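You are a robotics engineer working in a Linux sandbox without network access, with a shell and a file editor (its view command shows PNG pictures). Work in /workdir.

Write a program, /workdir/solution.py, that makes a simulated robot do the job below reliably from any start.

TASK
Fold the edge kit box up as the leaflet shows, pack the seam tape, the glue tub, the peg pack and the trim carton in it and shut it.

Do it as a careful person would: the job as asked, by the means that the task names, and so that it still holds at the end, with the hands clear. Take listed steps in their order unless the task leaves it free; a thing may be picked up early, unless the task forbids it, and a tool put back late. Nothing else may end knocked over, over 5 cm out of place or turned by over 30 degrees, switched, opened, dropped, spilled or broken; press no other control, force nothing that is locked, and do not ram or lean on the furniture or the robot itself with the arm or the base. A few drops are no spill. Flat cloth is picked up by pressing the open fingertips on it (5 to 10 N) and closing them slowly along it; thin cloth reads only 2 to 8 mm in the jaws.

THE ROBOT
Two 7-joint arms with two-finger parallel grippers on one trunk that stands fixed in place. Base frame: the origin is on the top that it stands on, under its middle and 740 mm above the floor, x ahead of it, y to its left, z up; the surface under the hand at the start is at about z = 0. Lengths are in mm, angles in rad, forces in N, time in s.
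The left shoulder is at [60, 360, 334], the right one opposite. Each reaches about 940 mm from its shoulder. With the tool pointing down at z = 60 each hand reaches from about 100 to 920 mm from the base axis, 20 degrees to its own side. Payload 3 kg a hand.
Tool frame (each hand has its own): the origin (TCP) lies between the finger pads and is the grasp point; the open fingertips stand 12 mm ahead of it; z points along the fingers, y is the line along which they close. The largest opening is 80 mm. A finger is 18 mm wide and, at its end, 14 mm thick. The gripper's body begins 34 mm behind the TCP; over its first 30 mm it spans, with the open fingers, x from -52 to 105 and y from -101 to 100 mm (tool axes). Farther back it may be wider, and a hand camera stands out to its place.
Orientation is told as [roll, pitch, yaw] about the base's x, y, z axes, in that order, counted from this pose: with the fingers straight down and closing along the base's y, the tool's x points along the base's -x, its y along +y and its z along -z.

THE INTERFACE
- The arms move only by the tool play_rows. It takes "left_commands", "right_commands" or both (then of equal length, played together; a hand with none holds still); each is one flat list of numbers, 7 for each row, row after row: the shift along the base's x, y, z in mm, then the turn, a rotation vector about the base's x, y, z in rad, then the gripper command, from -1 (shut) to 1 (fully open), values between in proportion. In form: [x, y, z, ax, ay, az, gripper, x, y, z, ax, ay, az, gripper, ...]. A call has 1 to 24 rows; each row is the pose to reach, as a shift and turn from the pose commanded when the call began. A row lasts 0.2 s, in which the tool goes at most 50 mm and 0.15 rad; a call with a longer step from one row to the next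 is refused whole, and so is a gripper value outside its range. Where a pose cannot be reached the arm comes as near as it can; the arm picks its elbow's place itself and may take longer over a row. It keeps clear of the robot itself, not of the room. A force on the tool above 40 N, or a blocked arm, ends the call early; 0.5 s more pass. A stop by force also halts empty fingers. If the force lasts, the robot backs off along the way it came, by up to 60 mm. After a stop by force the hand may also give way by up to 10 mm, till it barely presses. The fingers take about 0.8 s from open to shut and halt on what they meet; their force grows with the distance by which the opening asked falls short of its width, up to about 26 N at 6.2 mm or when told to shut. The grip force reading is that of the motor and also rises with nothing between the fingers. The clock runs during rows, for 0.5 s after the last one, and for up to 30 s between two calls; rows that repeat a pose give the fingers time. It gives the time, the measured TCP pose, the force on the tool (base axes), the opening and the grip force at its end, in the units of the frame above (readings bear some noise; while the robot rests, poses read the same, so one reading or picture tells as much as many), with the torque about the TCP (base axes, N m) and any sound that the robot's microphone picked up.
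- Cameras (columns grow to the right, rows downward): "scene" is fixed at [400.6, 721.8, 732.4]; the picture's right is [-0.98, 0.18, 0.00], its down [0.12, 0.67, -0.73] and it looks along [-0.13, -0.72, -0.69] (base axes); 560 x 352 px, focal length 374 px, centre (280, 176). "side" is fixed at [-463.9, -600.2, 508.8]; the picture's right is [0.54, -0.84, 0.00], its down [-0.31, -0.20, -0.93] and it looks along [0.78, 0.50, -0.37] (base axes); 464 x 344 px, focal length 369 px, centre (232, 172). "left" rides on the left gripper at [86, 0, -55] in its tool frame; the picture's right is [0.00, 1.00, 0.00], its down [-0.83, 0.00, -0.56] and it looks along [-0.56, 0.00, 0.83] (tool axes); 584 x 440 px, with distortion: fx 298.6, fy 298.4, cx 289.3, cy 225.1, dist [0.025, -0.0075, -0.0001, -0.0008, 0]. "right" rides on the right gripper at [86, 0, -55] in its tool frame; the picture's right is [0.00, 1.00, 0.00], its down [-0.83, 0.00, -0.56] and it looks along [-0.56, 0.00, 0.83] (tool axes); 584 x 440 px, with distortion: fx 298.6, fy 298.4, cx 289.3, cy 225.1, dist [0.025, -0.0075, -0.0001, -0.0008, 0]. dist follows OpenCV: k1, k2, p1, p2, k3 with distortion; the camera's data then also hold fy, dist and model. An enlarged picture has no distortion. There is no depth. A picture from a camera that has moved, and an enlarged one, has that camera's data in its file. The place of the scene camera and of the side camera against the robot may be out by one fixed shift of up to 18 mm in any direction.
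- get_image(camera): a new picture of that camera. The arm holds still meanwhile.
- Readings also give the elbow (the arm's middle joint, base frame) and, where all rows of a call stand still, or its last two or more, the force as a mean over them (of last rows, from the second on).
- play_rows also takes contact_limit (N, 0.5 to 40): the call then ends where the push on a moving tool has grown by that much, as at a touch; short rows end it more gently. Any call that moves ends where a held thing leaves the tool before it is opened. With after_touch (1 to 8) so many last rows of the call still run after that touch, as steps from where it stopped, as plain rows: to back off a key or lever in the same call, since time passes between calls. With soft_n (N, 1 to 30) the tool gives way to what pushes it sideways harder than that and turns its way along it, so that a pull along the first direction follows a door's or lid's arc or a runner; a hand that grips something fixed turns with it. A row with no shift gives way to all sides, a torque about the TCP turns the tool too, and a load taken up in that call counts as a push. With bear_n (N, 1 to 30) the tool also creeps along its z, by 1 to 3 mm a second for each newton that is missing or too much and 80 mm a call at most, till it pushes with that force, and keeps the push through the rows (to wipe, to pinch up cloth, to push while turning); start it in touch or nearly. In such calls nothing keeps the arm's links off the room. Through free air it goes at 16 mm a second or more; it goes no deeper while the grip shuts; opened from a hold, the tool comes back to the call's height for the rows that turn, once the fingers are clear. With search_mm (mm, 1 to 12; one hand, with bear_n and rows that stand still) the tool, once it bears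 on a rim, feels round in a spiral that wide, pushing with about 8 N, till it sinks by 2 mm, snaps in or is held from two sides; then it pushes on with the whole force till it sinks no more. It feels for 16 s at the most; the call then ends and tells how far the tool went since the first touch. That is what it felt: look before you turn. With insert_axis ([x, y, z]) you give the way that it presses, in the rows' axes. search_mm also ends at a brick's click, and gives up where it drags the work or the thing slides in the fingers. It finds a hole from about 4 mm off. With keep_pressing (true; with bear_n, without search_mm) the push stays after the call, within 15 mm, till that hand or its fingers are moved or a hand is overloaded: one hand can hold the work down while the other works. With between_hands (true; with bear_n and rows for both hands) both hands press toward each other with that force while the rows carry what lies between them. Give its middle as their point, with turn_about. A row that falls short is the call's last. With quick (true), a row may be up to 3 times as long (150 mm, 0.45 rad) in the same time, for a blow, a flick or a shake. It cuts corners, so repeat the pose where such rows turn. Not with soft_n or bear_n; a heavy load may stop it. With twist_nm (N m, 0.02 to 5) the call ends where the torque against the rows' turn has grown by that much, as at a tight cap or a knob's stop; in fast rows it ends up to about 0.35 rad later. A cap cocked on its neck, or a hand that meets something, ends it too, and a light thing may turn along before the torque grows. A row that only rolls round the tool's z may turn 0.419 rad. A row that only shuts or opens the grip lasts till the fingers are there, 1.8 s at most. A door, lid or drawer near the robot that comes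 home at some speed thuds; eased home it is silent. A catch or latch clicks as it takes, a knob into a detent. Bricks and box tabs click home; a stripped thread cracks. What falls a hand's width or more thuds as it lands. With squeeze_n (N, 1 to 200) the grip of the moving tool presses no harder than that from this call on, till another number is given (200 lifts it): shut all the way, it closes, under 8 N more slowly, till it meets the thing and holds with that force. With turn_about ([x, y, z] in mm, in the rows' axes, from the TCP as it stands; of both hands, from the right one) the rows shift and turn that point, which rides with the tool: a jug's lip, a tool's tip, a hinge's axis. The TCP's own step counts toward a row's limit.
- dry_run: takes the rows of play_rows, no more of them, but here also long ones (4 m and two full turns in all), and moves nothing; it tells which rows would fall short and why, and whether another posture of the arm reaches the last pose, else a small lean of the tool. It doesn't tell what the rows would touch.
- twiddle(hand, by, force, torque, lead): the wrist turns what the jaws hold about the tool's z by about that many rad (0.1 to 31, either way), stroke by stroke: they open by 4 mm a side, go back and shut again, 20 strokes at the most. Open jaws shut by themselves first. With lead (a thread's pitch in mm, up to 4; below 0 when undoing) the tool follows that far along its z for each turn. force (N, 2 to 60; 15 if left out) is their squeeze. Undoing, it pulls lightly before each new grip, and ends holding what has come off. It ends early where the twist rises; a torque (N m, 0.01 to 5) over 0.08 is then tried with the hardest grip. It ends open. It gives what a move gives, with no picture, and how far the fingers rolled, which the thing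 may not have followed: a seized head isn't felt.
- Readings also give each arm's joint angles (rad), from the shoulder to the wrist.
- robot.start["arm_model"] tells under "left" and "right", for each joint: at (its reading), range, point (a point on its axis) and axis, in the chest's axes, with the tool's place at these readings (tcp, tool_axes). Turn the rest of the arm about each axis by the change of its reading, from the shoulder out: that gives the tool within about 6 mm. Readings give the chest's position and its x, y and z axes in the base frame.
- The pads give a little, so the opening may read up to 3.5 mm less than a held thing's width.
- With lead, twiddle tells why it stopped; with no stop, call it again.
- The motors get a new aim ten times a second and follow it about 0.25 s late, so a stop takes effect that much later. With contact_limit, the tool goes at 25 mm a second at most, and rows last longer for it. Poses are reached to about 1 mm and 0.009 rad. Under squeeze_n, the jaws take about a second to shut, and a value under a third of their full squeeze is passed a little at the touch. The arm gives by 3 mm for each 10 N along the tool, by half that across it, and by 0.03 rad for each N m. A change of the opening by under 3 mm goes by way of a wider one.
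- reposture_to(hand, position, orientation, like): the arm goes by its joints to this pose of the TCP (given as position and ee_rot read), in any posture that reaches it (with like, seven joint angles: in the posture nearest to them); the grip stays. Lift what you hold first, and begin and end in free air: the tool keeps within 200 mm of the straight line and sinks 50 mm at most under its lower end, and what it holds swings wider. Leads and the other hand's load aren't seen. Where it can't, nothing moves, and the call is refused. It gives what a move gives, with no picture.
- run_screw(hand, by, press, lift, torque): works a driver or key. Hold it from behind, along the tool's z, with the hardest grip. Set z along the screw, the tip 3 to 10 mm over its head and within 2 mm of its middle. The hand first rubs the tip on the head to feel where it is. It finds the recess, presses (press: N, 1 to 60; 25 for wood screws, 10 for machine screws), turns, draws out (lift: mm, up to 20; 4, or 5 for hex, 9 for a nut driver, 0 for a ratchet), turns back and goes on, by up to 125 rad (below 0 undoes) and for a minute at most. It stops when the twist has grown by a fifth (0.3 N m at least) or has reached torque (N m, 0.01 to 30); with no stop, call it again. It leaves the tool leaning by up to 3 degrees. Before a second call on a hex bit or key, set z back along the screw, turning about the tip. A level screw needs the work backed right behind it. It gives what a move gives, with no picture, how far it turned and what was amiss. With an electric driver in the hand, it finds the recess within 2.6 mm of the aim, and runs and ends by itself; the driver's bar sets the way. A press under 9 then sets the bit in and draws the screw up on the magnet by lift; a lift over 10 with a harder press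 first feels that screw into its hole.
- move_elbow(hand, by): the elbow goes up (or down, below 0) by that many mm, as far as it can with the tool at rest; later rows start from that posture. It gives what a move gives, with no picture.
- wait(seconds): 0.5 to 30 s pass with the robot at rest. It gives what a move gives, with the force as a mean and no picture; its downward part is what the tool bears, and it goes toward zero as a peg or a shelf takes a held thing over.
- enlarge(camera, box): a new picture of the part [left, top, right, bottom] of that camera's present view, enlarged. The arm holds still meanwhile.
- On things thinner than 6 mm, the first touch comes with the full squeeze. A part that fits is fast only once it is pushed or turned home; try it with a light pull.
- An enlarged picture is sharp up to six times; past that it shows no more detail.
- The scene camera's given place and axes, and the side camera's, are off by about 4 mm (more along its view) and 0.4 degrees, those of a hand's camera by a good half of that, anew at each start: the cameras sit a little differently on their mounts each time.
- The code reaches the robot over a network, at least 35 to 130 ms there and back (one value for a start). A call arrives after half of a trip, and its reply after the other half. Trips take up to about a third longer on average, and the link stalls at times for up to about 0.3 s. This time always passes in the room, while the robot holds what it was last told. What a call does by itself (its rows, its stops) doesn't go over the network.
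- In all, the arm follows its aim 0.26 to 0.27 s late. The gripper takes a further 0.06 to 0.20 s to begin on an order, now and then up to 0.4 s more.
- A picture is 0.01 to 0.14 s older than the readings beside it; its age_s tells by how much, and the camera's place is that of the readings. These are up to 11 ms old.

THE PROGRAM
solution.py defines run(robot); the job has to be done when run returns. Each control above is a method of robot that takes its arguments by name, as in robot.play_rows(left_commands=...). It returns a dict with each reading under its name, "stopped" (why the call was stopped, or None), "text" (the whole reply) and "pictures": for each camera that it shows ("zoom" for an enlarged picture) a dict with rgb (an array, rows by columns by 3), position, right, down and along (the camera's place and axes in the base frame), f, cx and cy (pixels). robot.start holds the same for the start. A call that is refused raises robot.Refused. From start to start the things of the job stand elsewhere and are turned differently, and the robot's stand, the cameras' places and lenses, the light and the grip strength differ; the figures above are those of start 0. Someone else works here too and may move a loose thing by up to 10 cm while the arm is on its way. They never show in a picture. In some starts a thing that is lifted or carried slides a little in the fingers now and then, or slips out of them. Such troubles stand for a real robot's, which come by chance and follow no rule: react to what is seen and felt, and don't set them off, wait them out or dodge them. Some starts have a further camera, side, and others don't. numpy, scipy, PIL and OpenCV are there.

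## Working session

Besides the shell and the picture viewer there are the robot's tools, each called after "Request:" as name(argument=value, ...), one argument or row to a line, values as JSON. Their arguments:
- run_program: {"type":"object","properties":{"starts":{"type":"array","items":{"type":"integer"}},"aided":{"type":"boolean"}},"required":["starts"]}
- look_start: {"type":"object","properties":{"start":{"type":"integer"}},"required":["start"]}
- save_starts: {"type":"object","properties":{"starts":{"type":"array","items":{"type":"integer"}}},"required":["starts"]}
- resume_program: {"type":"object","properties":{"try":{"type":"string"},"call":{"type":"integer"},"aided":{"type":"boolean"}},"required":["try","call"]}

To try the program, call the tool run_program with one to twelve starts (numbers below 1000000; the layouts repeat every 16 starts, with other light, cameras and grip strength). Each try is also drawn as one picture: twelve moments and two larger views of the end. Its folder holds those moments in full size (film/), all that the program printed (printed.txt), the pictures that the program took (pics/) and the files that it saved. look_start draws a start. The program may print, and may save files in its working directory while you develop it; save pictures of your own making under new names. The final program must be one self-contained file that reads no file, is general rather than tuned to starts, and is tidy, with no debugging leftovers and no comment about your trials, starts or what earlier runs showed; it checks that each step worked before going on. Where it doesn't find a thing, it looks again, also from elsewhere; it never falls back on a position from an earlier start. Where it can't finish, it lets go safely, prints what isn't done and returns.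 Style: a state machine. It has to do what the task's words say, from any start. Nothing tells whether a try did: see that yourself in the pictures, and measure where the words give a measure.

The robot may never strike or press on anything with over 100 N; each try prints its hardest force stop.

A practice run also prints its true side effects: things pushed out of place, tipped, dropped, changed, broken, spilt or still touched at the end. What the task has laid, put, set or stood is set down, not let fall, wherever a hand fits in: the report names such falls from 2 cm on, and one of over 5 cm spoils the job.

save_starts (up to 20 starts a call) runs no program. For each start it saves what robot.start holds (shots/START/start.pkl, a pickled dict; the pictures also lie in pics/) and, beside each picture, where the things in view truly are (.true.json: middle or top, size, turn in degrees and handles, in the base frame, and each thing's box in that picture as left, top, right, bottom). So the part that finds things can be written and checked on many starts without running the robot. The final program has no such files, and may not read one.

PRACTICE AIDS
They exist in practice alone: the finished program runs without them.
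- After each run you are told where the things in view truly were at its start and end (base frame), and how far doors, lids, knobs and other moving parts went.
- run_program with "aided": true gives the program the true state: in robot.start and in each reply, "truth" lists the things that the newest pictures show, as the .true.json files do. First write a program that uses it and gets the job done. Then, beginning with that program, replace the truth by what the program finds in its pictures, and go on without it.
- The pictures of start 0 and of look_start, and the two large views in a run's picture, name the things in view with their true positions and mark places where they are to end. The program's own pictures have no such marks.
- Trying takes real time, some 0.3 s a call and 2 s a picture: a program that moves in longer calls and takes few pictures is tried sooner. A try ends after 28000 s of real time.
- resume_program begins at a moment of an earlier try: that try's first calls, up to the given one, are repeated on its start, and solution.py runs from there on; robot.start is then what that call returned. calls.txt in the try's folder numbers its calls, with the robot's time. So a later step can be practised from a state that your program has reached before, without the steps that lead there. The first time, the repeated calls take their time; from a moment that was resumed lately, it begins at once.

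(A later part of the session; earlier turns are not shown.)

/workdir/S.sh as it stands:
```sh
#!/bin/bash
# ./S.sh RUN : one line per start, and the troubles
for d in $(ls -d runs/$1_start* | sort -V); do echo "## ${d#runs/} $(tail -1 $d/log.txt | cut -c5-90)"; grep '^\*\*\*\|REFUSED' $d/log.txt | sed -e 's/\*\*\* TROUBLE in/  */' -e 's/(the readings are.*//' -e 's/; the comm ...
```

```bash
cd /workdir && ls && wc -l src/* && ./S.sh 090 2>&1 | head -80
```

```text
G.sh
L.sh
L2.sh
Q.py
R.py
RL.sh
S.sh
V.sh
Z.sh
__pycache__
armsim.py
base.py
build.sh
dev.py
e.py
e1.py
e2.py
fake.py
fake2.py
fk.sh
kin.py
lib_img.py
mk.sh
mont.py
opt.py
pics
plan.py
runs
shots
solution.py
src
start0
steps.py
tmp
  221 src/10_geometry.py
  264 src/20_vision.py
  234 src/30_motion.py
  126 src/40_bench.py
  534 src/50_folding.py
  448 src/60_packing.py
   91 src/70_job.py
 1918 total
## 090_start224 END state=None call 593 t1179 real 1356
## 090_start225 END state=None call 610 t1206 real 1377
  * clear the table: stopped in row 9 (right hand): the held thing left the tool
  * clear the table: stopped in row 6 (right hand): the held thing left the tool
  * pack the seam tape: stopped in row 11 (right hand): the held thing left the tool
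## 090_start226 END state=None call 575 t1194 real 1351
## 090_start227 END state=None call 616 t1280 real 1440
  * fold up the left side: stopped in row 9 (right hand): the held thing left the tool
  * roll and lock the front wall: stopped in row 19 (right hand): the force on the tool passed its limit at 42 N 
## 090_start228 END state=pack the glue tub call 628 t1196 real 1351
  * clear the table: stopped in row 11 (right hand): the held thing left the tool
  * clear the table: a finger came down on something beside the seam tape
  * pack the glue tub: a finger came down on something beside the glue tub
  * pack the glue tub: a finger came down on something beside the glue tub
  * pack the glue tub: a finger came down on something beside the glue tub
  * pack the glue tub: a finger came down on something beside the glue tub
## 090_start229 END state=None call 581 t1164 real 1369
## 090_start230 END state=None call 587 t1188 real 1347
  * pack the peg pack: the peg pack is not between the fingers
## 090_start231 END state=None call 544 t1082 real 1265
## 090_start232 END state=None call 607 t1257 real 1405
## 090_start233 END state=None call 595 t1206 real 1381
  * clear the table: a finger came down on something beside the seam tape
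## 090_start234 END state=None call 590 t1173 real 1362
## 090_start243 END state=None call 601 t1232 real 1403
  * clear the table: the glue tub is not between the fingers
```

```bash
cd /workdir && cat src/60_packing*
```

```text
# ---------------------------------------------------------------- handling the items

WORK_AREA = ((40, 160), (100, -120), (183, -275), (360, -290), (392, -260), (445, -130), (440, 60), (390, 300))
PARKING = (350, -420, 0)
OPEN_TABLE = (300, -180, 0)
LEAST_ROOM = 10       # with less room at the shoulder the arm twists aside
LANE = 365.0          # up to this x a hand may turn freely
GRIP_HEIGHT = 7.5     # of the fingertips over an item's foot
ITEM_SQUEEZE = 14
CARRY_HEIGHT = 32     # of an item's foot, which passes over the other items
OVER_THE_WALL = 62
GATE = (60, -165)     # where an item is lifted over the front wall, in the box frame
ACROSS = BASE.tool(90)
LEANS = (14, 22, 26, 30, 36, 42, 47, 52)
Held = namedtuple('Held', 'item size')


def in_lane(pose):
    return moved(pose, (min(0.0, LANE - pose.p[0]), 0, 0))


def hover(grip):
    """The pose from which the hand looks at an item."""
    return raised(backed_off(grip, 65), 45)


def descent(grip):
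    """The pose from which the hand feels its way down to the grip."""
    return backed_off(raised(grip, 12), 16 / -grip.R[2, 2])


def in_work_area(item, place, margin):
    area = np.float32(WORK_AREA)
    return max(cv2.pointPolygonTest(area, (x, y), True) for x, y, _ in footprint(item, place)) > -margin


def span(item, place, R):
    """The item's size along the line on which the fingers close."""
    return item.length if abs(R[:, 1] @ place.Q[:, 0]) > 0.7 else item.width


def item_grip(item, place, R, foot=0.0):
    """The pose in which the open fingers stand round the item. A hand that leans far has to grip higher."""
    height = GRIP_HEIGHT + 4 + np.interp(math.degrees(math.acos(min(1.0, -R[2, 2]))), (40, 52), (0, 4))
    return place.put((0, 0, foot + height), R, min(80, span(item, place, R) + 16), (0, 0, TIP - 4))


def item_top(item, place, R, way, lead, foot=0.0):
    """The pose in which the shut fingers rest on the item. With `lead` 1 they are ahead on its way, with -1 behind."""
    aside = lead * way / np.linalg.norm(way) * (item.width + item.hole) / 4
    return BASE.put(place.o + aside - (foot + item.height) * DOWN, R, 0)


def carried(grip, origin, place):
    """The grip, moved along with its item from one place to another."""
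    return Pose(place.point(origin.local(grip.p)), place.Q @ origin.Q.T @ grip.R, grip.opening)


def lifted(grip):
    """The item is drawn out the way that the hand came, where nothing overhangs it."""
    return kept_off('right', backed_off(grip, CARRY_HEIGHT / -grip.R[2, 2]), 5)


def haul(start, grip):
    """The way on which the held item is carried to over the place where that grip sets it down."""
    return route('right', start, raised(grip, CARRY_HEIGHT, 0))


class Packer:
    """The steps in which the right hand moves the items: out of the way at first, and into the box later."""

    def __init__(self, arms, bench):
        self.arms, self.bench, self.held, self.packed = arms, bench, None, set()
        self.misses = 0     # how many grips in a row did not come about

    # -- planning

    def others(self, item):
        return TABLE.draw(*(footprint(other, place) for other, place in self.bench.places.items() if other != item))

    def fixtures(self):
        """The mask of the box and of all that is not seen to be bare table, with a margin for what overhangs."""
        bench = self.bench
        return TABLE.grow(TABLE.draw(*plates(bench.box, bench.folds)) | 1 - cv2.medianBlur(bench.bare, 5), 20)

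    def open_spots(self, item, taken):
        """The places, off the mask `taken`, with room round them for the item and the fingers."""
        room = np.ones(((item.width + 56) // 8 * 2 + 1, (item.length + 20) // 8 * 2 + 1), np.uint8)
        spots = TABLE.places()[cv2.dilate(taken | self.fixtures(), room) == 0]
        distance = np.linalg.norm(spots[:, :2] - SHOULDER['right'], axis=1)
        return spots[(distance > NEAREST_WRIST + 20) & (distance < 700) & (spots[:, 0] > 250) & (spots[:, 1] < -60)]

    def room(self, grip, space):
        """By how much the hand keeps off everything. `space` holds the distances from the low things on the table."""
        tips = [(0, side * (grip.opening / 2 + 6), TIP) for side in (-1, 1)]
        points = grip.p + np.vstack([HAND_POINTS, tips]) @ grip.R.T
        return min(*map(self.bench.clearance, (grip, lifted(grip), hover(grip))),
                   *(TABLE.at(space, point) - 9 for point in points if point[2] < 30))

    def ranked(self, item, options):
        """Of poses at the item, each given with its effort, those that the arm has room for, the best first."""
        space, rated = TABLE.distances(self.others(item)), []
        for effort, pose in options:
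            x, y, _ = wrist_place('right', pose)
            reach = shoulder_room('right', pose, backed_off(pose, CARRY_HEIGHT), hover(pose))
            if abs(wrap(yaw_of(pose.R) - math.degrees(math.atan2(y, x)) - 45)) < 150 and reach > LEAST_ROOM:
                gap = self.room(pose, space)
                ease = 2 * min(gap, 10) + 2.5 * min(reach, 18 + 8 * self.misses)
                if gap > 0:
                    rated.append((effort + 0.04 * abs(wrap(yaw_of(pose.R) - 90)) - ease, pose))
        return [pose for _, pose in sorted(rated, key=lambda option: option[0])]

    def grips(self, item, place, leans=(0,)):
        """The grips that could take the item from that place, the best first. The wrist leans away from the camera."""
        holds = [(yaw, 0) for yaw in range(0, 360, 15 if item.round else 180)]
        if leans[0] and not item.round:
            holds += [(yaw, share * (item.length / 2 - 16)) for yaw in (0, 180) for share in (-1, -0.5, 0.5, 1)]
            holds += [(yaw, 0) for yaw in (90, 270) if item.length < 75]
        options = []
        for (yaw, offset), lean in product(holds, leans):
            grip = item_grip(item, place.child(offset, 0), place.tool(yaw, lean, yaw))
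            options.append((lean + span(item, place, grip.R) + abs(offset) / 3, grip))
        return self.ranked(item, options)

    def parking_spot(self, item):
        spots = self.open_spots(item, TABLE.draw(WORK_AREA) | self.others(item))
        space = TABLE.distances(self.others(item))
        for x, y, _ in spots[np.argsort(np.linalg.norm(spots - PARKING, axis=1))]:
            place = Frame(x, y, 90)
            if not in_work_area(item, place, 24) and self.room(item_grip(item, place, ACROSS), space) > 8:
                return place
        raise Trouble(f'there is no room for the {item.name}')

    def handy_spot(self, item, grip):
        """The nearest spot at which that grip can put the item without turning it, and the upright hand can take it."""
        origin, others = self.bench.places[item], self.others(item)
        spots, space = self.open_spots(item, TABLE.grow(others, 25)), TABLE.distances(others | 1 - self.bench.bare)
        for x, y, _ in spots[np.argsort(np.linalg.norm(spots - origin.o, axis=1))][:3000:2]:
            place = Frame(x, y, origin.yaw)
            if self.room(carried(grip, origin, place), space) > 10 and self.grips(item, place):
                return place
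        return None

    def is_parked(self, item):
        place = self.bench.places[item]
        return not in_work_area(item, place, 14) and bool(self.grips(item, place))

    def approach(self, grip):
        """The way to where the hand looks at the item before it takes it."""
        x = hover(grip).p[0]
        gate = moved(hover(grip), (np.clip(x, 240, LANE) - x, 0, 60))
        return route('right', self.arms.aim['right'], kept_off('right', gate, 15)) + [hover(grip)]

    def can_follow(self, grip, *path):
        """Whether the hand can go to the grip, lift the item and carry it along the path."""
        path = self.approach(grip) + [descent(grip), grip, lifted(grip), *path]
        clearance = min(map(self.bench.clearance, self.arms.rows('right', path, 40, 15)))
        return clearance > 0 and self.arms.reaches('right', path)

    # -- taking and setting down

    def spot(self, view, item, foot=0.0):
        """Find the item in the picture, about where it is thought to be. Tells whether it is seen."""
        known = self.bench.places[item]
        score, place = fit_item(view, item, known, foot)
        if score > 0.95:
            yaw = known.yaw if item.round else wrap(place.yaw, known.yaw, 180)
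            self.bench.places[item] = Frame(*place.o[:2], yaw)
        return score > 0.95

    def look_at(self, item):
        if not self.spot(self.bench.view('right'), item):
            raise Trouble(f'the {item.name} is not where it was')
        return self.bench.places[item]

    def holds(self):
        return bool(self.held) and -6 < self.arms.width('right') - self.held.size < 3

    def check_held(self):
        if not self.holds():
            raise Trouble(f'the {self.held.item.name} is not between the fingers')

    def come_over(self, item, pose):
        """Look at the item from over that pose. Gives the pose set right, unless the item lies elsewhere by now."""
        known = self.bench.places[item]
        self.arms.move('right', *self.approach(pose))
        place = self.look_at(item)
        if np.linalg.norm(place.o - known.o) < 15 and abs(place.yaw - known.yaw) < 15:
            return carried(pose, known, place)
        self.withdraw()
        return None

    def take(self, item, grip):
        """Grip the item and lift it. Gives the grip that holds it, if it came to that."""
        self.misses += 1
        grip = self.come_over(item, grip)
        if grip:
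            self.grasp(item, grip)
            self.misses = 0
            self.convey(lifted(grip), step=10)
        return grip

    def drag(self, item, top, way, force, step):
        """Draw the item that way under the fingertips, which rest on it in the pose `top`."""
        arms, place = self.arms, self.bench.places[item]
        arms.move('right', backed_off(raised(top, 12), 16), raised(top, 12), step=20)
        if not arms.feel('right', raised(top, -6), 2, step=3):
            raise Trouble(f'the fingers missed the {item.name}')
        arms.bear('right', force, 3)
        arms.shift('right', way, step=step, bear_n=force, insert_axis=DOWN.tolist())
        arms.shift('right', -20 * DOWN, step=10)
        self.bench.places[item] = Frame(*(place.o + way)[:2], place.yaw)

    def grasp(self, item, grip):
        arms = self.arms
        arms.move('right', descent(grip))
        if arms.feel('right', grip, 4, step=4) and arms.pose('right').p[2] > grip.p[2] + 3:
            raise Trouble(f'a finger came down on something beside the {item.name}')
        arms.stay('right', 2, 0, squeeze_n=ITEM_SQUEEZE)
        self.held = Held(item, span(item, self.bench.places[item], grip.R))
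        self.check_held()

    def convey(self, *path, step=25):
        self.arms.move('right', *[raised(pose, 0, 0) for pose in path], step=step, carrying=True)
        self.check_held()

    def lower(self, grip):
        """Lower the held item till it bears on something. Tells whether that was about at the pose `grip`.

        An item that hangs aslant touches early, and a firmer push sets it right.
        """
        if not all(self.arms.feel('right', raised(grip, 8, 0), force, step) for force, step in ((3, 5), (8, 2))):
            self.arms.move('right', raised(grip, -6, 0), contact_limit=2, step=1.5)
        return self.arms.pose('right').p[2] - grip.p[2] < 14

    def release(self, play):
        self.arms.stay('right', 3, min(80, self.held.size + play))
        self.held = None

    def withdraw(self):
        self.arms.move('right', kept_off('right', raised(in_lane(self.arms.aim['right']), 70), 10))

    def set_down(self, place, grip, *path):
        """Carry the held item along the path and put it at that place, if the table turns out to be free there."""
        item = self.held.item
        self.convey(*path, raised(grip, CARRY_HEIGHT))
        if not self.lower(grip):
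            self.convey(raised(grip, CARRY_HEIGHT), step=10)
            self.bench.bare &= 1 - TABLE.draw(footprint(item, place))
            return
        self.release(16)
        self.bench.places[item] = place
        self.arms.move('right', raised(grip, 30), hover(grip), step=20)
        self.look_at(item)
        self.withdraw()

    def put_aside(self):
        """Set down whatever the hand still holds, where it is."""
        if self.holds():
            self.arms.sync('right')
            self.lower(raised(self.arms.aim['right'], GRIP_HEIGHT + CARD - self.arms.tip('right')[2]))
            self.release(8)
        self.held = None

    # -- clearing the table

    def park(self):
        """Put the held item at a free spot outside the work area."""
        while self.held:
            place = self.parking_spot(self.held.item)
            start, grip = in_lane(self.arms.aim['right']), item_grip(self.held.item, place, ACROSS)
            self.set_down(place, grip, start, *haul(start, in_lane(grip)))

    def fetch(self, item, grip, place):
        """Carry the item, without turning it, to that handier place, or to another if that one is not free."""
        grip, origin = self.take(item, grip), self.bench.places[item]
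        while self.held:
            if not place:
                raise Trouble(f'there is no room for the {item.name}')
            place = Frame(*place.o[:2], origin.yaw)
            goal = carried(grip, origin, place)
            self.set_down(place, goal, *haul(self.arms.aim['right'], goal))
            place = self.held and self.handy_spot(item, grip)
        self.arms.home(['right'])

    def draw_out(self, item, top, way):
        """Drag an item that no grip takes a little way into the open."""
        top = self.come_over(item, top)
        if top:
            self.drag(item, top, way, 7, 2.5)
            self.arms.move('right', hover(moved(top, way)), step=20)
            self.look_at(item)
            self.withdraw()
            self.misses = 0
        self.arms.home(['right'])

    def get_at(self, items):
        """Take up one of the items with the hand upright, or else fetch one with the hand leaning, or else drag one."""
        places = self.bench.places
        self.arms.travel(left=ASIDE['left'])
        for item in items:
            for grip in self.grips(item, places[item])[:8]:
                if self.can_follow(grip):
                    return self.take(item, grip)
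        items = sorted(items, key=lambda item: -places[item].o[0])
        for item in items if self.misses < 3 else []:
            for grip in filter(self.can_follow, self.grips(item, places[item], LEANS)[:60]):
                place = self.handy_spot(item, grip)
                if place and self.can_follow(grip, *haul(lifted(grip), carried(grip, places[item], place))):
                    return self.fetch(item, grip, place)
        for item in items:
            way = OPEN_TABLE - places[item].o
            way *= 50 / np.linalg.norm(way)
            tops = [(lean, item_top(item, places[item], BASE.tool(yaw, lean, yaw), way, -1))
                    for yaw, lean in product(range(0, 360, 15), LEANS)]
            for top in self.ranked(item, tops)[:60]:
                end = moved(top, way), hover(moved(top, way))
                if shoulder_room('right', *end) > LEAST_ROOM and self.can_follow(top, *end):
                    return self.draw_out(item, top, way)
        self.misses = 0
        raise Trouble('the hand does not get at the ' + ' or the '.join(item.name for item in items))

    def clear_table(self):
        for _ in range(4 * len(ITEMS)):
            in_the_way = [item for item in ITEMS if not self.is_parked(item)]
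            if not in_the_way:
                return self.bench.look()
            self.get_at(in_the_way)
            self.park()
        raise Trouble('the table is not clear')

    # -- packing

    def carry_in(self, item):
        """Take the item from the table, see how it sits in the fingers and lift it over the front wall."""
        arms, box = self.arms, self.bench.box
        for _ in range(3):
            if not self.held:
                self.get_at([item])
        if not self.held:
            raise Trouble(f'the {item.name} does not come within reach')
        start, gate = arms.aim['right'], box.child(*GATE, 90)
        before = item_grip(item, gate, box.tool(90), CARRY_HEIGHT)
        out = in_lane(moved(start, (0, min(0.0, before.p[1] - start.p[1]), 0)))
        self.convey(out, *route('right', out, before))
        crept = held_offset(self.bench.view('right'), item, gate, CARRY_HEIGHT)
        self.convey(raised(before, OVER_THE_WALL - CARRY_HEIGHT), step=20)
        self.stow(item, crept if abs(crept) > 3 else 0)

    def stow(self, item, crept=0):
        """Set the held item down at its berth. It has crept that far along the box's y in the fingers."""
        arms, box = self.arms, self.bench.box
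        goal = item_grip(item, box.child(item.berth[0], item.berth[1] - crept, 90), box.tool(90), CARD)
        self.bench.places[item] = box.child(*item.berth, 90)
        self.convey(raised(goal, OVER_THE_WALL - CARD), step=20)
        if not self.lower(goal):
            before = item_grip(item, box.child(*GATE, 90), box.tool(90), OVER_THE_WALL)
            self.convey(raised(goal, OVER_THE_WALL - CARD), before, step=15)
            self.park()
            raise Trouble(f'the {item.name} came down on something')
        self.release(8)
        arms.move('right', raised(goal, 32, arms.aim['right'].opening), step=8)

    def look_in(self, item):
        """Find the item in the box, and with it those that are packed already."""
        self.arms.rise(100, ['right'])
        for station in ((0, 0, 170), (35, -30, 150), (10, 30, 195)):
            self.arms.travel(right=self.bench.box.put(station, self.bench.box.tool(90), 80))
            view = self.bench.view('right')
            if self.spot(view, item, CARD):
                for other in self.packed:
                    self.spot(view, other, CARD)
                return
        raise Trouble(f'the {item.name} is not seen in the box')

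    def is_at_berth(self, item, distance, angle):
        box, place = self.bench.box, self.bench.places[item]
        turned = not item.round and abs(wrap(place.yaw - box.yaw - 90, 0, 180)) > angle
        return np.abs(box.local(place.o)[:2] - item.berth).max() < distance and not turned

    def grip_in_box(self, item):
        """A grip on the item where it lies in the box, if the fingers have room for one."""
        box, place, space = self.bench.box, self.bench.places[item], TABLE.distances(self.others(item))
        yaws = (90, 75, 105, 60, 120, 45, 135, 30, 150, 15, 0) if item.round else [wrap(place.yaw - box.yaw, 80, 180)]
        for yaw in yaws:
            grip = item_grip(item, place, box.tool(yaw), CARD)._replace(opening=item.width + 10)
            knuckles = [(x, s * (grip.opening / 2 + KNUCKLE), 0) for x in (-FINGER_HALF, FINGER_HALF) for s in (-1, 1)]
            x, y, _ = box.local(grip.p + knuckles @ grip.R.T).T
            if np.abs(x).max() < 84 and np.abs(y).max() < 73 and self.room(grip, space) > 0:
                return grip
        return None

    def draw_in(self, item):
        """Drag the item off the walls, toward its berth."""
        box, place = self.bench.box, self.bench.places[item]
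        x, y, _ = box.local(place.o)
        way = box.point((*item.berth, 0)) - place.o
        R = box.tool(90 if 73 - abs(y) < 84 - abs(x) else 0)
        top = item_top(item, place, R, box.o - place.o, 1 if item.round else 0, CARD)
        self.arms.travel(right=raised(top, 50))
        self.drag(item, top, way * min(1.0, 28 / np.linalg.norm(way)), 4, 4)

    def stow_again(self, item):
        """Take up an item that lies amiss in the box and set it down anew, or else make room for the fingers."""
        grip = self.grip_in_box(item)
        if grip:
            self.arms.travel(right=raised(grip, 70))
            self.grasp(item, grip)
            self.convey(raised(grip, OVER_THE_WALL - CARD), step=10)
            self.stow(item)
        else:
            self.draw_in(item)
        self.look_in(item)

    def slide(self, item):
        """Push the item along the floor with the shut fingers, which have no room to set it down by a wall."""
        def pusher(x, z):
            return box.put((x - way * (item.width / 2 + FINGER_THICK), y, z), box.tool(90), 0)

        arms, box, way = self.arms, self.bench.box, math.copysign(1, item.slide)
        start, y, _ = box.local(self.bench.places[item].o) - (8 * way, 0, 0)
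        arms.shut('right')
        arms.move('right', pusher(start, 100), pusher(start, 42), step=20)
        if arms.feel('right', pusher(start, 11), 3, step=5):
            raise Trouble(f'a finger came down on the {item.name}')
        arms.feel('right', pusher(item.berth[0] + item.slide, 11), 4, step=4)
        arms.shift('right', -3 * way * box.Q[:, 0], step=3)
        self.bench.places[item] = box.child(item.berth[0] + item.slide, y, 90)
        self.look_in(item)

    def pack(self, item):
        """An item that is in the box beforehand may have fallen there, so it is set down anew."""
        fallen = self.bench.is_boxed(item)
        if not fallen:
            self.carry_in(item)
        self.look_in(item)
        for attempt in range(4):
            if fallen and attempt == 0 or not self.is_at_berth(item, 4.5 + attempt, 8):
                self.stow_again(item)
        if item.slide and self.is_at_berth(item, 12, 12):
            self.slide(item)
        x, y, _ = self.bench.box.local(footprint(item, self.bench.places[item])).T
        if np.abs(x).max() > 81 or y.min() < -68 or y.max() > 80:
            raise Trouble(f'the {item.name} is in the way of the lid')
        self.packed.add(item)
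        self.bench.look()
```

```bash
cd /workdir && cat src/40_bench.py src/70_job.py src/30_motion.py
```

```text
# ---------------------------------------------------------------- what the cameras have shown

TRAY = {name: 90.0 for name in ('left side', 'right side', 'left front ear', 'right front ear',
                                'front wall', 'wall top', 'inner wall')}

# The robot's mast and the feet of its arms, as upright cylinders: x, y, radius and height.
MAST = [(0, 0, 55, 80), (30, 0, 42, 122), (-75, 0, 42, 122), (-15, 0, 30, 200), (-45, 0, 32, 300), (-70, 0, 32, 400)]
ARM_FEET = [(x, y, *size) for y in (-360, 360) for x, *size in ((60, 84, 100), (60, 70, 400), (-15, 96, 100))]


def camera_over(x, y, z):
    """The pose in which the hand's camera looks straight down from that place."""
    return BASE.put((x, y, z), BASE.tool(0, CAMERA_TILT, 0), 80, CAMERA)


class Bench:
    """Looks at the table and keeps what is known of the box, the items and their surroundings."""

    def __init__(self, arms):
        self.arms = arms
        self.seats = {hand: np.zeros(6) for hand in HANDS}
        self.casts = {hand: [] for hand in HANDS}
        self.box, self.folds = None, {}
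        self.hoped = {}         # the fold angles that the present step should leave
        self.settled = set()    # the folds that are done and no longer measured
        self.places, self.bare, self.leaflet, self.wall = {}, None, None, None
        self.tours = 0

    def view(self, hand):
        picture = self.arms.call('get_image', camera=hand)['pictures'][hand]
        if self.arms.width(hand) > 78 and len(self.casts[hand]) < 4:
            self.casts[hand].append(colour_cast(picture))
        return View(picture, self.seats[hand], np.median(self.casts[hand], 0))

    def views(self):
        return [self.view(hand) for hand in HANDS]

    def tour(self):
        """Pictures of the whole table, taken from other places each time."""
        dx, dy = ((0, 0), (30, -110), (-20, -50))[self.tours % 3]
        self.tours += 1
        self.arms.rise(320)
        stations = ((BASE.put((400, 150 + dy, 318), TOOL_DOWN, 80), BASE.put((400, -280 + dy, 318), TOOL_DOWN, 80)),
                    (camera_over(260 + dx, 20 + dy, 450), camera_over(260 + dx, -330 + 2 * dy, 450)),
                    (camera_over(260 + dx, 310, 420), camera_over(260 + dx, -30, 420)))
        views = []
        for left, right in stations:
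            self.arms.travel(left=left, right=right)
            views += self.views()
        self.arms.home()
        return views + self.views()

    def survey(self):
        """Find the flat blank, by which the cameras are set right, and all that stands round it."""
        views = self.tour()
        fit = fit_box(views, *align_box(views, search_box(views, {}), {})[1:], seats=list(self.seats.values()))
        if fit.matched < 500 or fit.share < 0.8:
            raise Trouble('the flat box is not found')
        self.box, self.bare = fit.box, bare_table(views, fit.box, {})
        self.leaflet = search_leaflet(self.bare)
        self.wall = TABLE.places()[self.bare.sum(1) > 40, 0, 0].max()
        self.find_items(views, ITEMS)
        spots = TABLE.draw(*(footprint(item, place) for item, place in self.places.items()))
        self.bare |= TABLE.grow(spots, 25)

    def find_items(self, views, items):
        for item in items:
            score, place = search_item(views, item, TABLE.draw(*plates(self.box, self.folds)))
            if score > 0.85:
                self.places[item] = place
            elif not self.is_boxed(item):
                raise Trouble(f'the {item.name} is not found')

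    def is_boxed(self, item):
        return self.angle('front wall') > 80 and np.abs(self.box.local(self.places[item].o)).max() < 80

    def find_box(self, views):
        """Find the box again, with its folds as they were or as the last step should have left them."""
        before = {**dict.fromkeys(self.hoped, 0.0), **self.folds}
        guesses = [{**before, **self.hoped}] + [before] * bool(self.hoped)
        free = [name for name in before if name not in self.settled and not name.endswith('ear')]
        for start in (lambda folds: self.box, lambda folds: search_box(views, folds)):
            _, box, folds = max((align_box(views, start(folds), folds, free) for folds in guesses), key=lambda a: a[0])
            fit = fit_box(views, box, folds, free)
            if fit.matched > 40 and fit.share > 0.58:
                self.box, self.folds, self.hoped = fit.box, fit.folds, {}
                return True
        return False

    def look(self):
        """Take the hands out of the way and see where and how the box stands."""
        self.arms.home()
        if not (self.find_box(self.views()) or self.find_box(self.tour())):
            raise Trouble('the box is not found')

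    def glance(self):
        """See where the box stands without moving the hands."""
        if not self.find_box(self.views()):
            raise Trouble('the box is not where it was')

    def is_shut(self):
        """Whether the left camera, from behind the box, sees the table where a lid that is ajar would stand."""
        view, over_the_wall = self.view('left'), self.box.point([[(x, -76, 61) for x in range(-60, 61, 5)]])
        return np.mean(sample(view.tint, view.project(over_the_wall)) < 0) > 0.7

    def angle(self, name):
        return self.folds.get(name, 0.0)

    def lid_slope(self):
        """The angle at which the lid's far edge stands over the table, seen from the back wall's crease."""
        return self.angle('back wall') + 0.75 * self.angle('lid')

    def expect(self, name, low, high):
        if not low <= self.angle(name) <= high:
            raise Trouble(f'the {name} stands at {self.angle(name):.0f} degrees')

    def clearance(self, pose):
        """How far a hand in that pose keeps off the leaflet, the wall behind the table and the robot's feet."""
        points = pose.p + HAND_POINTS @ pose.R.T
        x, y, z = self.leaflet.local(points).T
        gaps = [np.maximum(np.abs(y) - 210, np.abs(x) - 96 * (1 - z / 265)) - 2, self.wall - points[:, 0] - 5]
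        gaps += [np.maximum(np.linalg.norm(points[:, :2] - centre, axis=1) - radius, points[:, 2] - height)
                 for *centre, radius, height in MAST + ARM_FEET]
        return np.min(gaps)


# ---------------------------------------------------------------- the state machine

TRIES = 10


class Job:
    """Runs the states in turn. A state acts, checks what it did and raises Trouble if that is not right."""

    def __init__(self, robot):
        self.arms = Arms(robot)
        self.bench = Bench(self.arms)
        self.folder, self.packer = folder, packer = Folder(self.arms, self.bench), Packer(self.arms, self.bench)
        self.states = {
            'find everything': self.bench.survey,
            'clear the table': packer.clear_table,
            'fold up the left side': partial(folder.fold_side, 'left'),
            'fold up the right side': partial(folder.fold_side, 'right'),
            'turn in the right front ear': partial(folder.fold_front_ear, 'right'),
            'turn in the left front ear': partial(folder.fold_front_ear, 'left'),
            'roll and lock the front wall': folder.fold_front,
            'turn in the back ears': folder.fold_back_ears,
            'crease the back wall': folder.fold_back_wall,
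            'crease the flap': folder.fold_flap,
            'crease the left wing': partial(folder.fold_wing, 'left'),
            'crease the right wing': partial(folder.fold_wing, 'right'),
            'lift the lid': folder.lift_lid,
            'raise the back wall': folder.raise_back_wall,
            **{'pack the ' + item.name: partial(self.pack, item) for item in ITEMS},
            'shut the lid': folder.shut_lid,
        }
        self.state = next(iter(self.states))

    def pack(self, item):
        self.folder.bring(PACK_AT)
        self.packer.pack(item)

    def let_go(self):
        """Set down what is held, open the fingers and draw the hands back."""
        arms = self.arms
        with suppress(OutOfReach):
            self.packer.put_aside()
        for hand in HANDS:
            arms.sync(hand)
            if arms.aim[hand].opening == 0 and arms.width(hand) > 0.8:
                with suppress(OutOfReach):
                    arms.stay(hand, 3, min(80, arms.width(hand) + 20))
        for hand in HANDS:
            if arms.tip(hand)[2] < 170:
                clear = raised(arms.aim[hand], 12)
                with suppress(OutOfReach):
                    arms.roam({hand: [clear, kept_off(hand, backed_off(clear, 30), 0)]}, 8)
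        arms.home()

    def recover(self):
        self.let_go()
        if self.state == 'find everything':
            return
        if self.state.startswith(('clear', 'pack')):
            self.bench.find_items(self.bench.tour(), [item for item in ITEMS if item not in self.packer.packed])
        self.bench.look()

    def remaining(self):
        names = list(self.states)
        return names[names.index(self.state):]

    def run(self):
        failures = 0
        while self.state:
            try:
                if failures:
                    self.recover()
                self.states[self.state]()
            except Trouble as trouble:
                failures += 1
                print(f'Could not {self.state}: {trouble}.')
                if failures == TRIES:
                    return self.give_up()
            else:
                self.state, failures = next(iter(self.remaining()[1:]), None), 0
        print('The box is folded, packed and shut.')

    def give_up(self):
        try:
            self.let_go()
        except Trouble as trouble:
            print(f'Could not draw the hands back: {trouble}.')
        print('Not done: ' + ', '.join(self.remaining()) + '.')


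def run(robot):
    Job(robot).run()
# ---------------------------------------------------------------- motion

SHOULDER = {'left': np.array([60.0, 360.0]), 'right': np.array([60.0, -360.0])}
HOME = {'left': Pose(np.array([310.0, 170.0, 260.0]), BASE.tool(-90), 80),
        'right': Pose(np.array([310.0, -170.0, 260.0]), BASE.tool(90), 80)}
ASIDE = {'left': Pose(np.array([400.0, 430.0, 330.0]), BASE.tool(-60), 80),
         'right': Pose(np.array([370.0, -560.0, 330.0]), BASE.tool(30), 80)}
SHOULDER_HEIGHT = 334
NEAREST_WRIST = 290   # the wrist gets no nearer than this to its own shoulder
CLEAR_HEIGHT = 90     # with its TCP this high a hand passes over the walls
ROWS_PER_CALL = 24
FULL_SQUEEZE = 200


def wrist_yaw(hand, pose):
    """The tool's yaw, counted within the range that the wrist can turn through at that place."""
    x, y = pose.p[:2] - SHOULDER[hand]
    return wrap(yaw_of(pose.R), math.degrees(math.atan2(y, x)) + (45 if hand == 'right' else -45))


def wrist_place(hand, pose):
    return backed_off(pose, 215).p - (*SHOULDER[hand], SHOULDER_HEIGHT)


def shoulder_room(hand, *poses):
    """By how much the wrist, in the worst of the poses, is farther from its shoulder than it has to be."""
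    return min(np.linalg.norm(wrist_place(hand, pose)) for pose in poses) - NEAREST_WRIST


def kept_off(hand, pose, room):
    """The pose, moved straight away from the shoulder if the wrist has less room than that."""
    x, y, z = wrist_place(hand, pose)
    lack = math.sqrt(max(0.0, (NEAREST_WRIST + room) ** 2 - z * z)) / math.hypot(x, y) - 1
    return moved(pose, max(0.0, lack) * np.array([x, y, 0.0]))


def route(hand, start, goal):
    """The way from one pose to another that leads round the shoulder and turns the wrist round its free side."""
    def features(pose):
        yaw = wrist_yaw(hand, pose)
        return [*pose.p, *rotvec(pose.R @ BASE.tool(yaw).T), yaw, min(15.0, shoulder_room(hand, pose))]

    way = [kept_off(hand, Pose(f[:3], Rotation.from_rotvec(f[3:6]).as_matrix() @ BASE.tool(f[6])), f[7])
           for f in np.linspace(features(start), features(goal), 7)[1:-1]]
    return [raised(pose, 0, goal.opening) for pose in way] + [goal]


def hand_gap(a, b):
    """How far two hands, taken as clusters of balls, keep off each other."""
    centres, radii = [pose.p + HAND_BALLS[:, :3] @ pose.R.T for pose in (a, b)], HAND_BALLS[:, 3]
    return (np.linalg.norm(centres[0][:, None] - centres[1], axis=2) - radii[:, None] - radii).min()


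def same(a, b):
    return np.linalg.norm(a.p - b.p) < 3 and np.linalg.norm(a.R - b.R) < 0.03 and b.opening in (None, a.opening)


class Arms:
    """Plays paths of poses and keeps track of the pose that each hand was last told to take."""

    def __init__(self, robot):
        self.robot, self.reply = robot, robot.start
        self.aim = {hand: self.pose(hand) for hand in HANDS}

    def call(self, control, **arguments):
        try:
            return getattr(self.robot, control)(**arguments)
        except self.robot.Refused as refusal:
            raise Trouble(f'{control} was refused: {refusal}') from None

    def pose(self, hand):
        R = Rotation.from_euler('xyz', self.reply[hand + '_ee_rot']).as_matrix() @ TOOL_DOWN
        return Pose(np.array(self.reply[hand + '_position'], float), R, self.width(hand))

    def tip(self, hand):
        pose = self.pose(hand)
        return pose.p + TIP * pose.R[:, 2]

    def width(self, hand):
        return self.reply[hand + '_grip_width']

    def force(self, hand):
        return np.array(self.reply.get(hand + '_mean force', self.reply[hand + '_force']), float)

    def sync(self, hand):
        self.aim[hand] = self.pose(hand)._replace(opening=self.aim[hand].opening)

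    def keys(self, hand, path):
        """The present aim and the path, with the opening filled in where a pose leaves it as it is."""
        keys = [self.aim[hand]]
        for pose in path:
            keys.append(pose if pose.opening is not None else pose._replace(opening=keys[-1].opening))
        return keys

    def rows(self, hand, path, step, spin):
        """Poses along the path, at most `step` mm and `spin` degrees apart, and closer at both ends."""
        keys = self.keys(hand, path)
        legs = [(b.p - a.p, rotvec(b.R @ a.R.T)) for a, b in zip(keys, keys[1:])]
        spans = [max(np.linalg.norm(shift) / step, math.degrees(np.linalg.norm(twist)) / spin) for shift, twist in legs]
        spans = [span if span > 1e-6 else 1.0 for span in spans]
        ends, slowest = np.cumsum(spans), min(1.0, 5 / step)
        rows, done, pace = [], 0.0, 0.0
        while done < ends[-1] - 1e-6:
            pace = min(1.0, pace + max(slowest, 0.34), max(slowest, 0.4 * (ends[-1] - done)))
            done = min(ends[-1], done + pace)
            k = int(np.searchsorted(ends, done - 1e-9))
            part = 1 - (ends[k] - done) / spans[k]
            R = Rotation.from_rotvec(part * legs[k][1]).as_matrix() @ keys[k].R
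            rows.append(Pose(keys[k].p + part * legs[k][0], R, keys[k + 1].opening))
        return rows

    def commands(self, hand, rows):
        aim = self.aim[hand]
        return [float(value) for row in rows
                for value in (*(row.p - aim.p), *rotvec(row.R @ aim.R.T), np.clip(row.opening / 40 - 1, -1, 1))]

    def play(self, paths, step=35.0, spin=7.5, carrying=False, **options):
        """Follow a path with one hand or both. Tells whether a touch ended the move; other stops are trouble.

        Card that slides out from between the fingers matters only when the hand is carrying it.
        """
        paths = {hand: self.rows(hand, path, step, spin) for hand, path in paths.items()}
        length = max(map(len, paths.values()))
        for done in range(0, length, ROWS_PER_CALL):
            numbers = range(done, min(length, done + ROWS_PER_CALL))
            batch = {hand: [rows[min(k, len(rows) - 1)] for k in numbers] for hand, rows in paths.items()}
            self.reply = self.call('play_rows', **options,
                                   **{hand + '_commands': self.commands(hand, rows) for hand, rows in batch.items()})
            stop, short = self.reply['stopped'], 'out of reach' in self.reply['text']
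            for hand, rows in batch.items():
                self.aim[hand] = rows[-1]
                astray = np.linalg.norm(self.pose(hand).p - rows[-1].p) > 2.5 > np.linalg.norm(self.force(hand))
                if stop or short or astray or 'bear_n' in options:
                    self.sync(hand)
            if stop and 'as much as was asked' in stop:
                return True
            if short or stop and 'arm near the' in stop:
                raise OutOfReach('a pose is out of reach')
            if stop and (carrying or 'left the tool' not in stop):
                raise Trouble(stop)
            if stop:
                row = re.search(r'row (\d+)', stop)
                done += int(row.group(1)) - 1 if row else len(numbers)
                rest = {hand: rows[done:] or rows[-1:] for hand, rows in paths.items()}
                return self.play(rest, step, spin, **options)
        return False

    def move(self, hand, *path, **options):
        return self.play({hand: path}, **options)

    def shift(self, hand, by, **options):
        return self.move(hand, moved(self.aim[hand], by), **options)

    def stay(self, hand, rows, opening=None, **options):
        self.move(hand, *[raised(self.aim[hand], 0, opening)] * rows, step=1, **options)

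    def shut(self, hand):
        self.stay(hand, 1, 0, squeeze_n=FULL_SQUEEZE)

    def feel(self, hand, goal, force, step):
        """Go toward the goal. Tells whether something is in the way, which has to stop the hand twice at one place."""
        stops = []
        while self.move(hand, goal, contact_limit=force, step=step):
            stops.append(self.pose(hand).p)
            if len(stops) > 1 and np.linalg.norm(stops[-1] - stops[-2]) < 2.5:
                return True
        return False

    def settle(self, hand, pose, step):
        """Go to a pose in free air and take out what the arm misses it by."""
        self.move(hand, pose, step=step)
        for _ in range(2):
            if np.linalg.norm(self.pose(hand).p - pose.p) > 0.25:
                self.sync(hand)
                self.move(hand, pose, step=2)

    def bear(self, hand, force, rows, **options):
        """Press down with that force. Card that gives with a jolt may stop the hand once."""
        press = partial(self.stay, hand, rows, bear_n=force, insert_axis=DOWN.tolist(), **options)
        try:
            press()
        except Trouble:
            press()

    def wait(self, seconds):
        self.reply = self.call('wait', seconds=seconds)

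    def reaches(self, hand, path):
        reply = self.call('dry_run', **{hand + '_commands': self.commands(hand, self.keys(hand, path)[1:])})
        return f'{hand} hand would fall short' not in reply

    def roam(self, paths, step):
        """Follow paths through free air, unless the hands would meet on them."""
        ways = [self.rows(hand, paths.get(hand, [self.aim[hand]]), step, 7.5) for hand in HANDS]
        gaps = [hand_gap(*(way[min(k, len(way) - 1)] for way in ways)) for k in range(max(map(len, ways)))]
        if min(gaps) < min(3, gaps[0] - 2):
            raise OutOfReach('the hands would meet')
        if paths:
            self.play(paths, step)

    def rise(self, height, hands=HANDS):
        """Up, till the TCP is at least that high."""
        paths = {}
        for hand in hands:
            self.sync(hand)
            lack = height - self.aim[hand].p[2]
            if lack > 1:
                paths[hand] = [kept_off(hand, raised(self.aim[hand], lack * k / 3), 0) for k in (1, 2, 3)]
        self.roam(paths, 20)

    def travel(self, **goals):
        goals = {hand: goal for hand, goal in goals.items() if not same(self.aim[hand], goal)}
        self.roam({hand: route(hand, self.aim[hand], goal) for hand, goal in goals.items()}, 35)

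    def home(self, hands=HANDS):
        """The hands high over the work, with the elbows in their plain posture."""
        for group in [hands] + [[hand] for hand in hands] * 2:
            with suppress(OutOfReach):
                self.rise(120, group)
            with suppress(OutOfReach):
                self.travel(**{hand: HOME[hand] for hand in group if self.aim[hand].p[2] > CLEAR_HEIGHT})
        for hand in hands:
            joints = self.reply[hand + '_joint angles']
            if abs(joints[2]) > 0.05 or abs(joints[4]) > 0.08 or not same(self.aim[hand], HOME[hand]):
                if self.aim[hand].p[2] < CLEAR_HEIGHT:
                    raise OutOfReach(f'the {hand} hand does not get clear of the work')
                x, y = HOME[hand].p[:2] - SHOULDER[hand]
                bearing = SIDE[hand] * math.atan2(y, x)
                self.reply = self.call('reposture_to', hand=hand, position=HOME[hand].p.tolist(),
                                       orientation=[0.0, 0.0, SIDE[hand] * math.pi / 2],
                                       like=[bearing, -0.3, 0.0, 2.6, 0.0, 0.8, bearing - math.pi / 2])
            self.sync(hand)
```

```bash
cd /workdir && cat G.sh; cat V.sh; ./G.sh 090 228 | cut -c1-220 | head -90
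```

```text
#!/bin/bash
# ./G.sh run start [before] [after] [which] : context around troubles
grep -n -m ${5:-9} -B${3:-8} -A${4:-1} '^\*\*\*\|REFUSED' runs/$1_start$2/log.txt | sed -e 's/^[0-9]*[-:]//' -e 's/ F([-0-1]\{1,2\}\.[0-9],[-0-1]\{1,2\}\.[0-9],[-0-1]\{1,2\}\.[0-9])//g' | cut -c1-${W:-250}
#!/bin/bash
# ./V.sh RUN START 'from' 'to' : compact log
sed -n "/$3/,/${4:-=== END}/p" runs/$1_start$2/log.txt | grep -v "look:2\|hold_down:2\|lift_edge:\(8\|9\|12\|14\|17\)<\|dry \[\]" | sed -e 's/ F([-0-1]\{1,2\}\.[0-9],[-0-1]\{1,2\}\.[0-9],[-0-1]\{1,2\}\.[0-9])//g' -e 's/<[a-z_]*:[0-9]*//' -e 's/ t[0-9]* / /' -e 's/\.[0-9]\([,)]\)/\1/g' -e 's/ pic .*//' -e 's/ [LR]BE=90\/[0-9]*//g' | cut -c1-${W:-170}
48 can_follow:4<get_at:6 dry []
49 t78 come_over:3<take:3   R(303.9,-168.3,117.5) w55.8 |  
  SPOT peg pack 1.75 (304.0,-169.0,-54.0) moved(1.0,0.0) err(1.0,-1.0) 0 z[0.0, 22.0] tilt0 pic [(50, 'right')]
51 t81 grasp:2<take:5   R(304.0,-168.5,34.2) w55.8 |  
52 t83 grasp:3<take:5   R(302.6,-168.0,7.0) w55.8 |  
53 t85 grasp:5<take:5   R(302.7,-168.0,7.0) w39.3 |  
54 t86 convey:1<take:7   R(303.8,-168.7,39.9) w39.3 |  
55 t89 convey:1<set_down:3   R(423.3,-252.1,40.1) w15.4 |   STOP stopped in row 11 (right hand): the held thing left the tool; the commanded pose is now the measured one
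*** TROUBLE in clear the table: stopped in row 11 (right hand): the held thing left the tool; the commanded pose is now the measured one
56 t91 let_go:9<recover:1   R(36.1,-411.6,39.9) w35.5 |  (268.0,132.0,17.0)
-
122 t202 withdraw:1<set_down:12   R(363.7,-163.8,187.4) w61.4 |  
123 can_follow:4<get_at:10 dry []
124 can_follow:4<get_at:12 dry []
125 t206 come_over:3<take:3   R(126.3,-41.4,112.3) w70.3 |  
  SPOT seam tape 1.82 (101.0,-47.0,0.0) moved(-3.0,1.0) err(0.0,0.0) 0 z[0.0, 19.0] tilt0 pic [(126, 'right')]
127 t208 grasp:2<take:5   R(105.5,-45.4,36.6) w70.3 |  
128 t210 grasp:3<take:5   R(101.7,-45.4,22.4) w70.3 |   touch
129 t211 grasp:3<take:5   R(101.6,-45.4,22.5) w70.3 |   touch
*** TROUBLE in clear the table: a finger came down on something beside the seam tape
130 t213 let_go:14<recover:1   R(-202.0,-120.4,60.3) w70.3 |  (268.1,132.3,17.6)
-
=== pack the glue tub | call 537 t1059 real 1228
538 t1062 get_at:3<carry_in:5   L(-11.3,498.7,319.9) w79.7 |  (314.1,-61.0,-11.3)
539 can_follow:4<get_at:6 dry []
540 t1066 come_over:3<take:3   R(451.7,-279.8,117.3) w66.0 |  
  SPOT glue tub 1.70 (452.0,-280.0,0.0) moved(0.0,0.0) err(0.0,-1.0) 0 z[0.0, 23.0] tilt0 pic [(541, 'right')]
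542 t1068 grasp:2<take:5   R(450.6,-278.8,34.7) w66.0 |  
543 t1070 grasp:3<take:5   R(451.0,-277.8,12.6) w66.0 |   touch
544 t1071 grasp:3<take:5   R(451.2,-278.3,13.0) w66.0 |   touch
*** TROUBLE in pack the glue tub: a finger came down on something beside the glue tub
545 t1073 let_go:14<recover:1   R(177.8,-187.0,54.6) w66.0 |  (314.1,-61.0,-11.3)
-
564 t1100 get_at:3<carry_in:5   L(-13.0,499.5,319.3) w79.7 |  (314.1,-61.0,-11.3)
565 can_follow:4<get_at:6 dry []
566 t1103 come_over:3<take:3   R(451.7,-278.6,117.3) w65.8 |  
  SPOT glue tub 1.69 (452.0,-280.0,0.0) moved(0.0,0.0) err(0.0,-1.0) 0 z[0.0, 23.0] tilt0 pic [(567, 'right')]
568 t1106 grasp:2<take:5   R(452.1,-279.8,36.1) w65.8 |  
569 t1107 grasp:3<take:5   R(451.3,-280.2,17.6) F(0.8,2.0,-0.5) w65.8 |   touch
570 t1109 grasp:3<take:5   R(451.2,-278.2,12.1) w65.8 |   touch
571 t1110 grasp:3<take:5   R(451.4,-278.3,12.2) w65.7 |   touch
*** TROUBLE in pack the glue tub: a finger came down on something beside the glue tub
572 t1112 let_go:14<recover:1   R(177.3,-186.5,54.2) w65.8 |  (314.1,-61.0,-11.3)
-
592 t1141 get_at:3<carry_in:5   L(-12.9,499.3,317.7) w79.7 |  (314.1,-61.0,-11.3)
593 can_follow:4<get_at:6 dry []
594 t1144 come_over:3<take:3   R(452.9,-280.4,118.2) w65.8 |  
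  SPOT glue tub 1.70 (452.0,-280.0,0.0) moved(0.0,0.0) err(0.0,-1.0) 0 z[0.0, 23.0] tilt0 pic [(595, 'right')]
596 t1147 grasp:2<take:5   R(451.4,-279.8,35.6) w65.8 |  
597 t1149 grasp:3<take:5   R(452.5,-279.7,15.6) w65.8 |   touch
598 t1150 grasp:3<take:5   R(452.7,-279.2,13.1) w65.8 |   touch
599 t1151 grasp:3<take:5   R(453.2,-279.2,12.7) w65.8 |   touch
*** TROUBLE in pack the glue tub: a finger came down on something beside the glue tub
600 t1153 let_go:14<recover:1   R(178.7,-186.6,55.1) w65.8 |  (314.1,-61.0,-11.3)
-
=== pack the glue tub | call 618 t1176 real 1338
619 t1181 get_at:3<carry_in:5   L(-11.5,498.3,316.9) w79.7 |  (314.1,-61.0,-11.3)
620 can_follow:4<get_at:6 dry []
621 t1184 come_over:3<take:3   R(451.8,-279.9,116.9) w66.0 |  
  SPOT glue tub 1.70 (452.0,-280.0,0.0) moved(0.0,0.0) err(0.0,-1.0) 0 z[0.0, 23.0] tilt0 pic [(622, 'right')]
623 t1186 grasp:2<take:5   R(450.5,-280.8,34.9) w66.0 |  
624 t1188 grasp:3<take:5   R(452.8,-279.2,11.7) F(1.8,2.9,0.2) w65.9 |   touch
625 t1189 grasp:3<take:5   R(452.8,-279.3,11.8) w66.0 |   touch
*** TROUBLE in pack the glue tub: a finger came down on something beside the glue tub
626 t1191 let_go:14<give_up:2   R(177.7,-187.1,53.8) w66.0 |  (314.1,-61.0,-11.3)
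```

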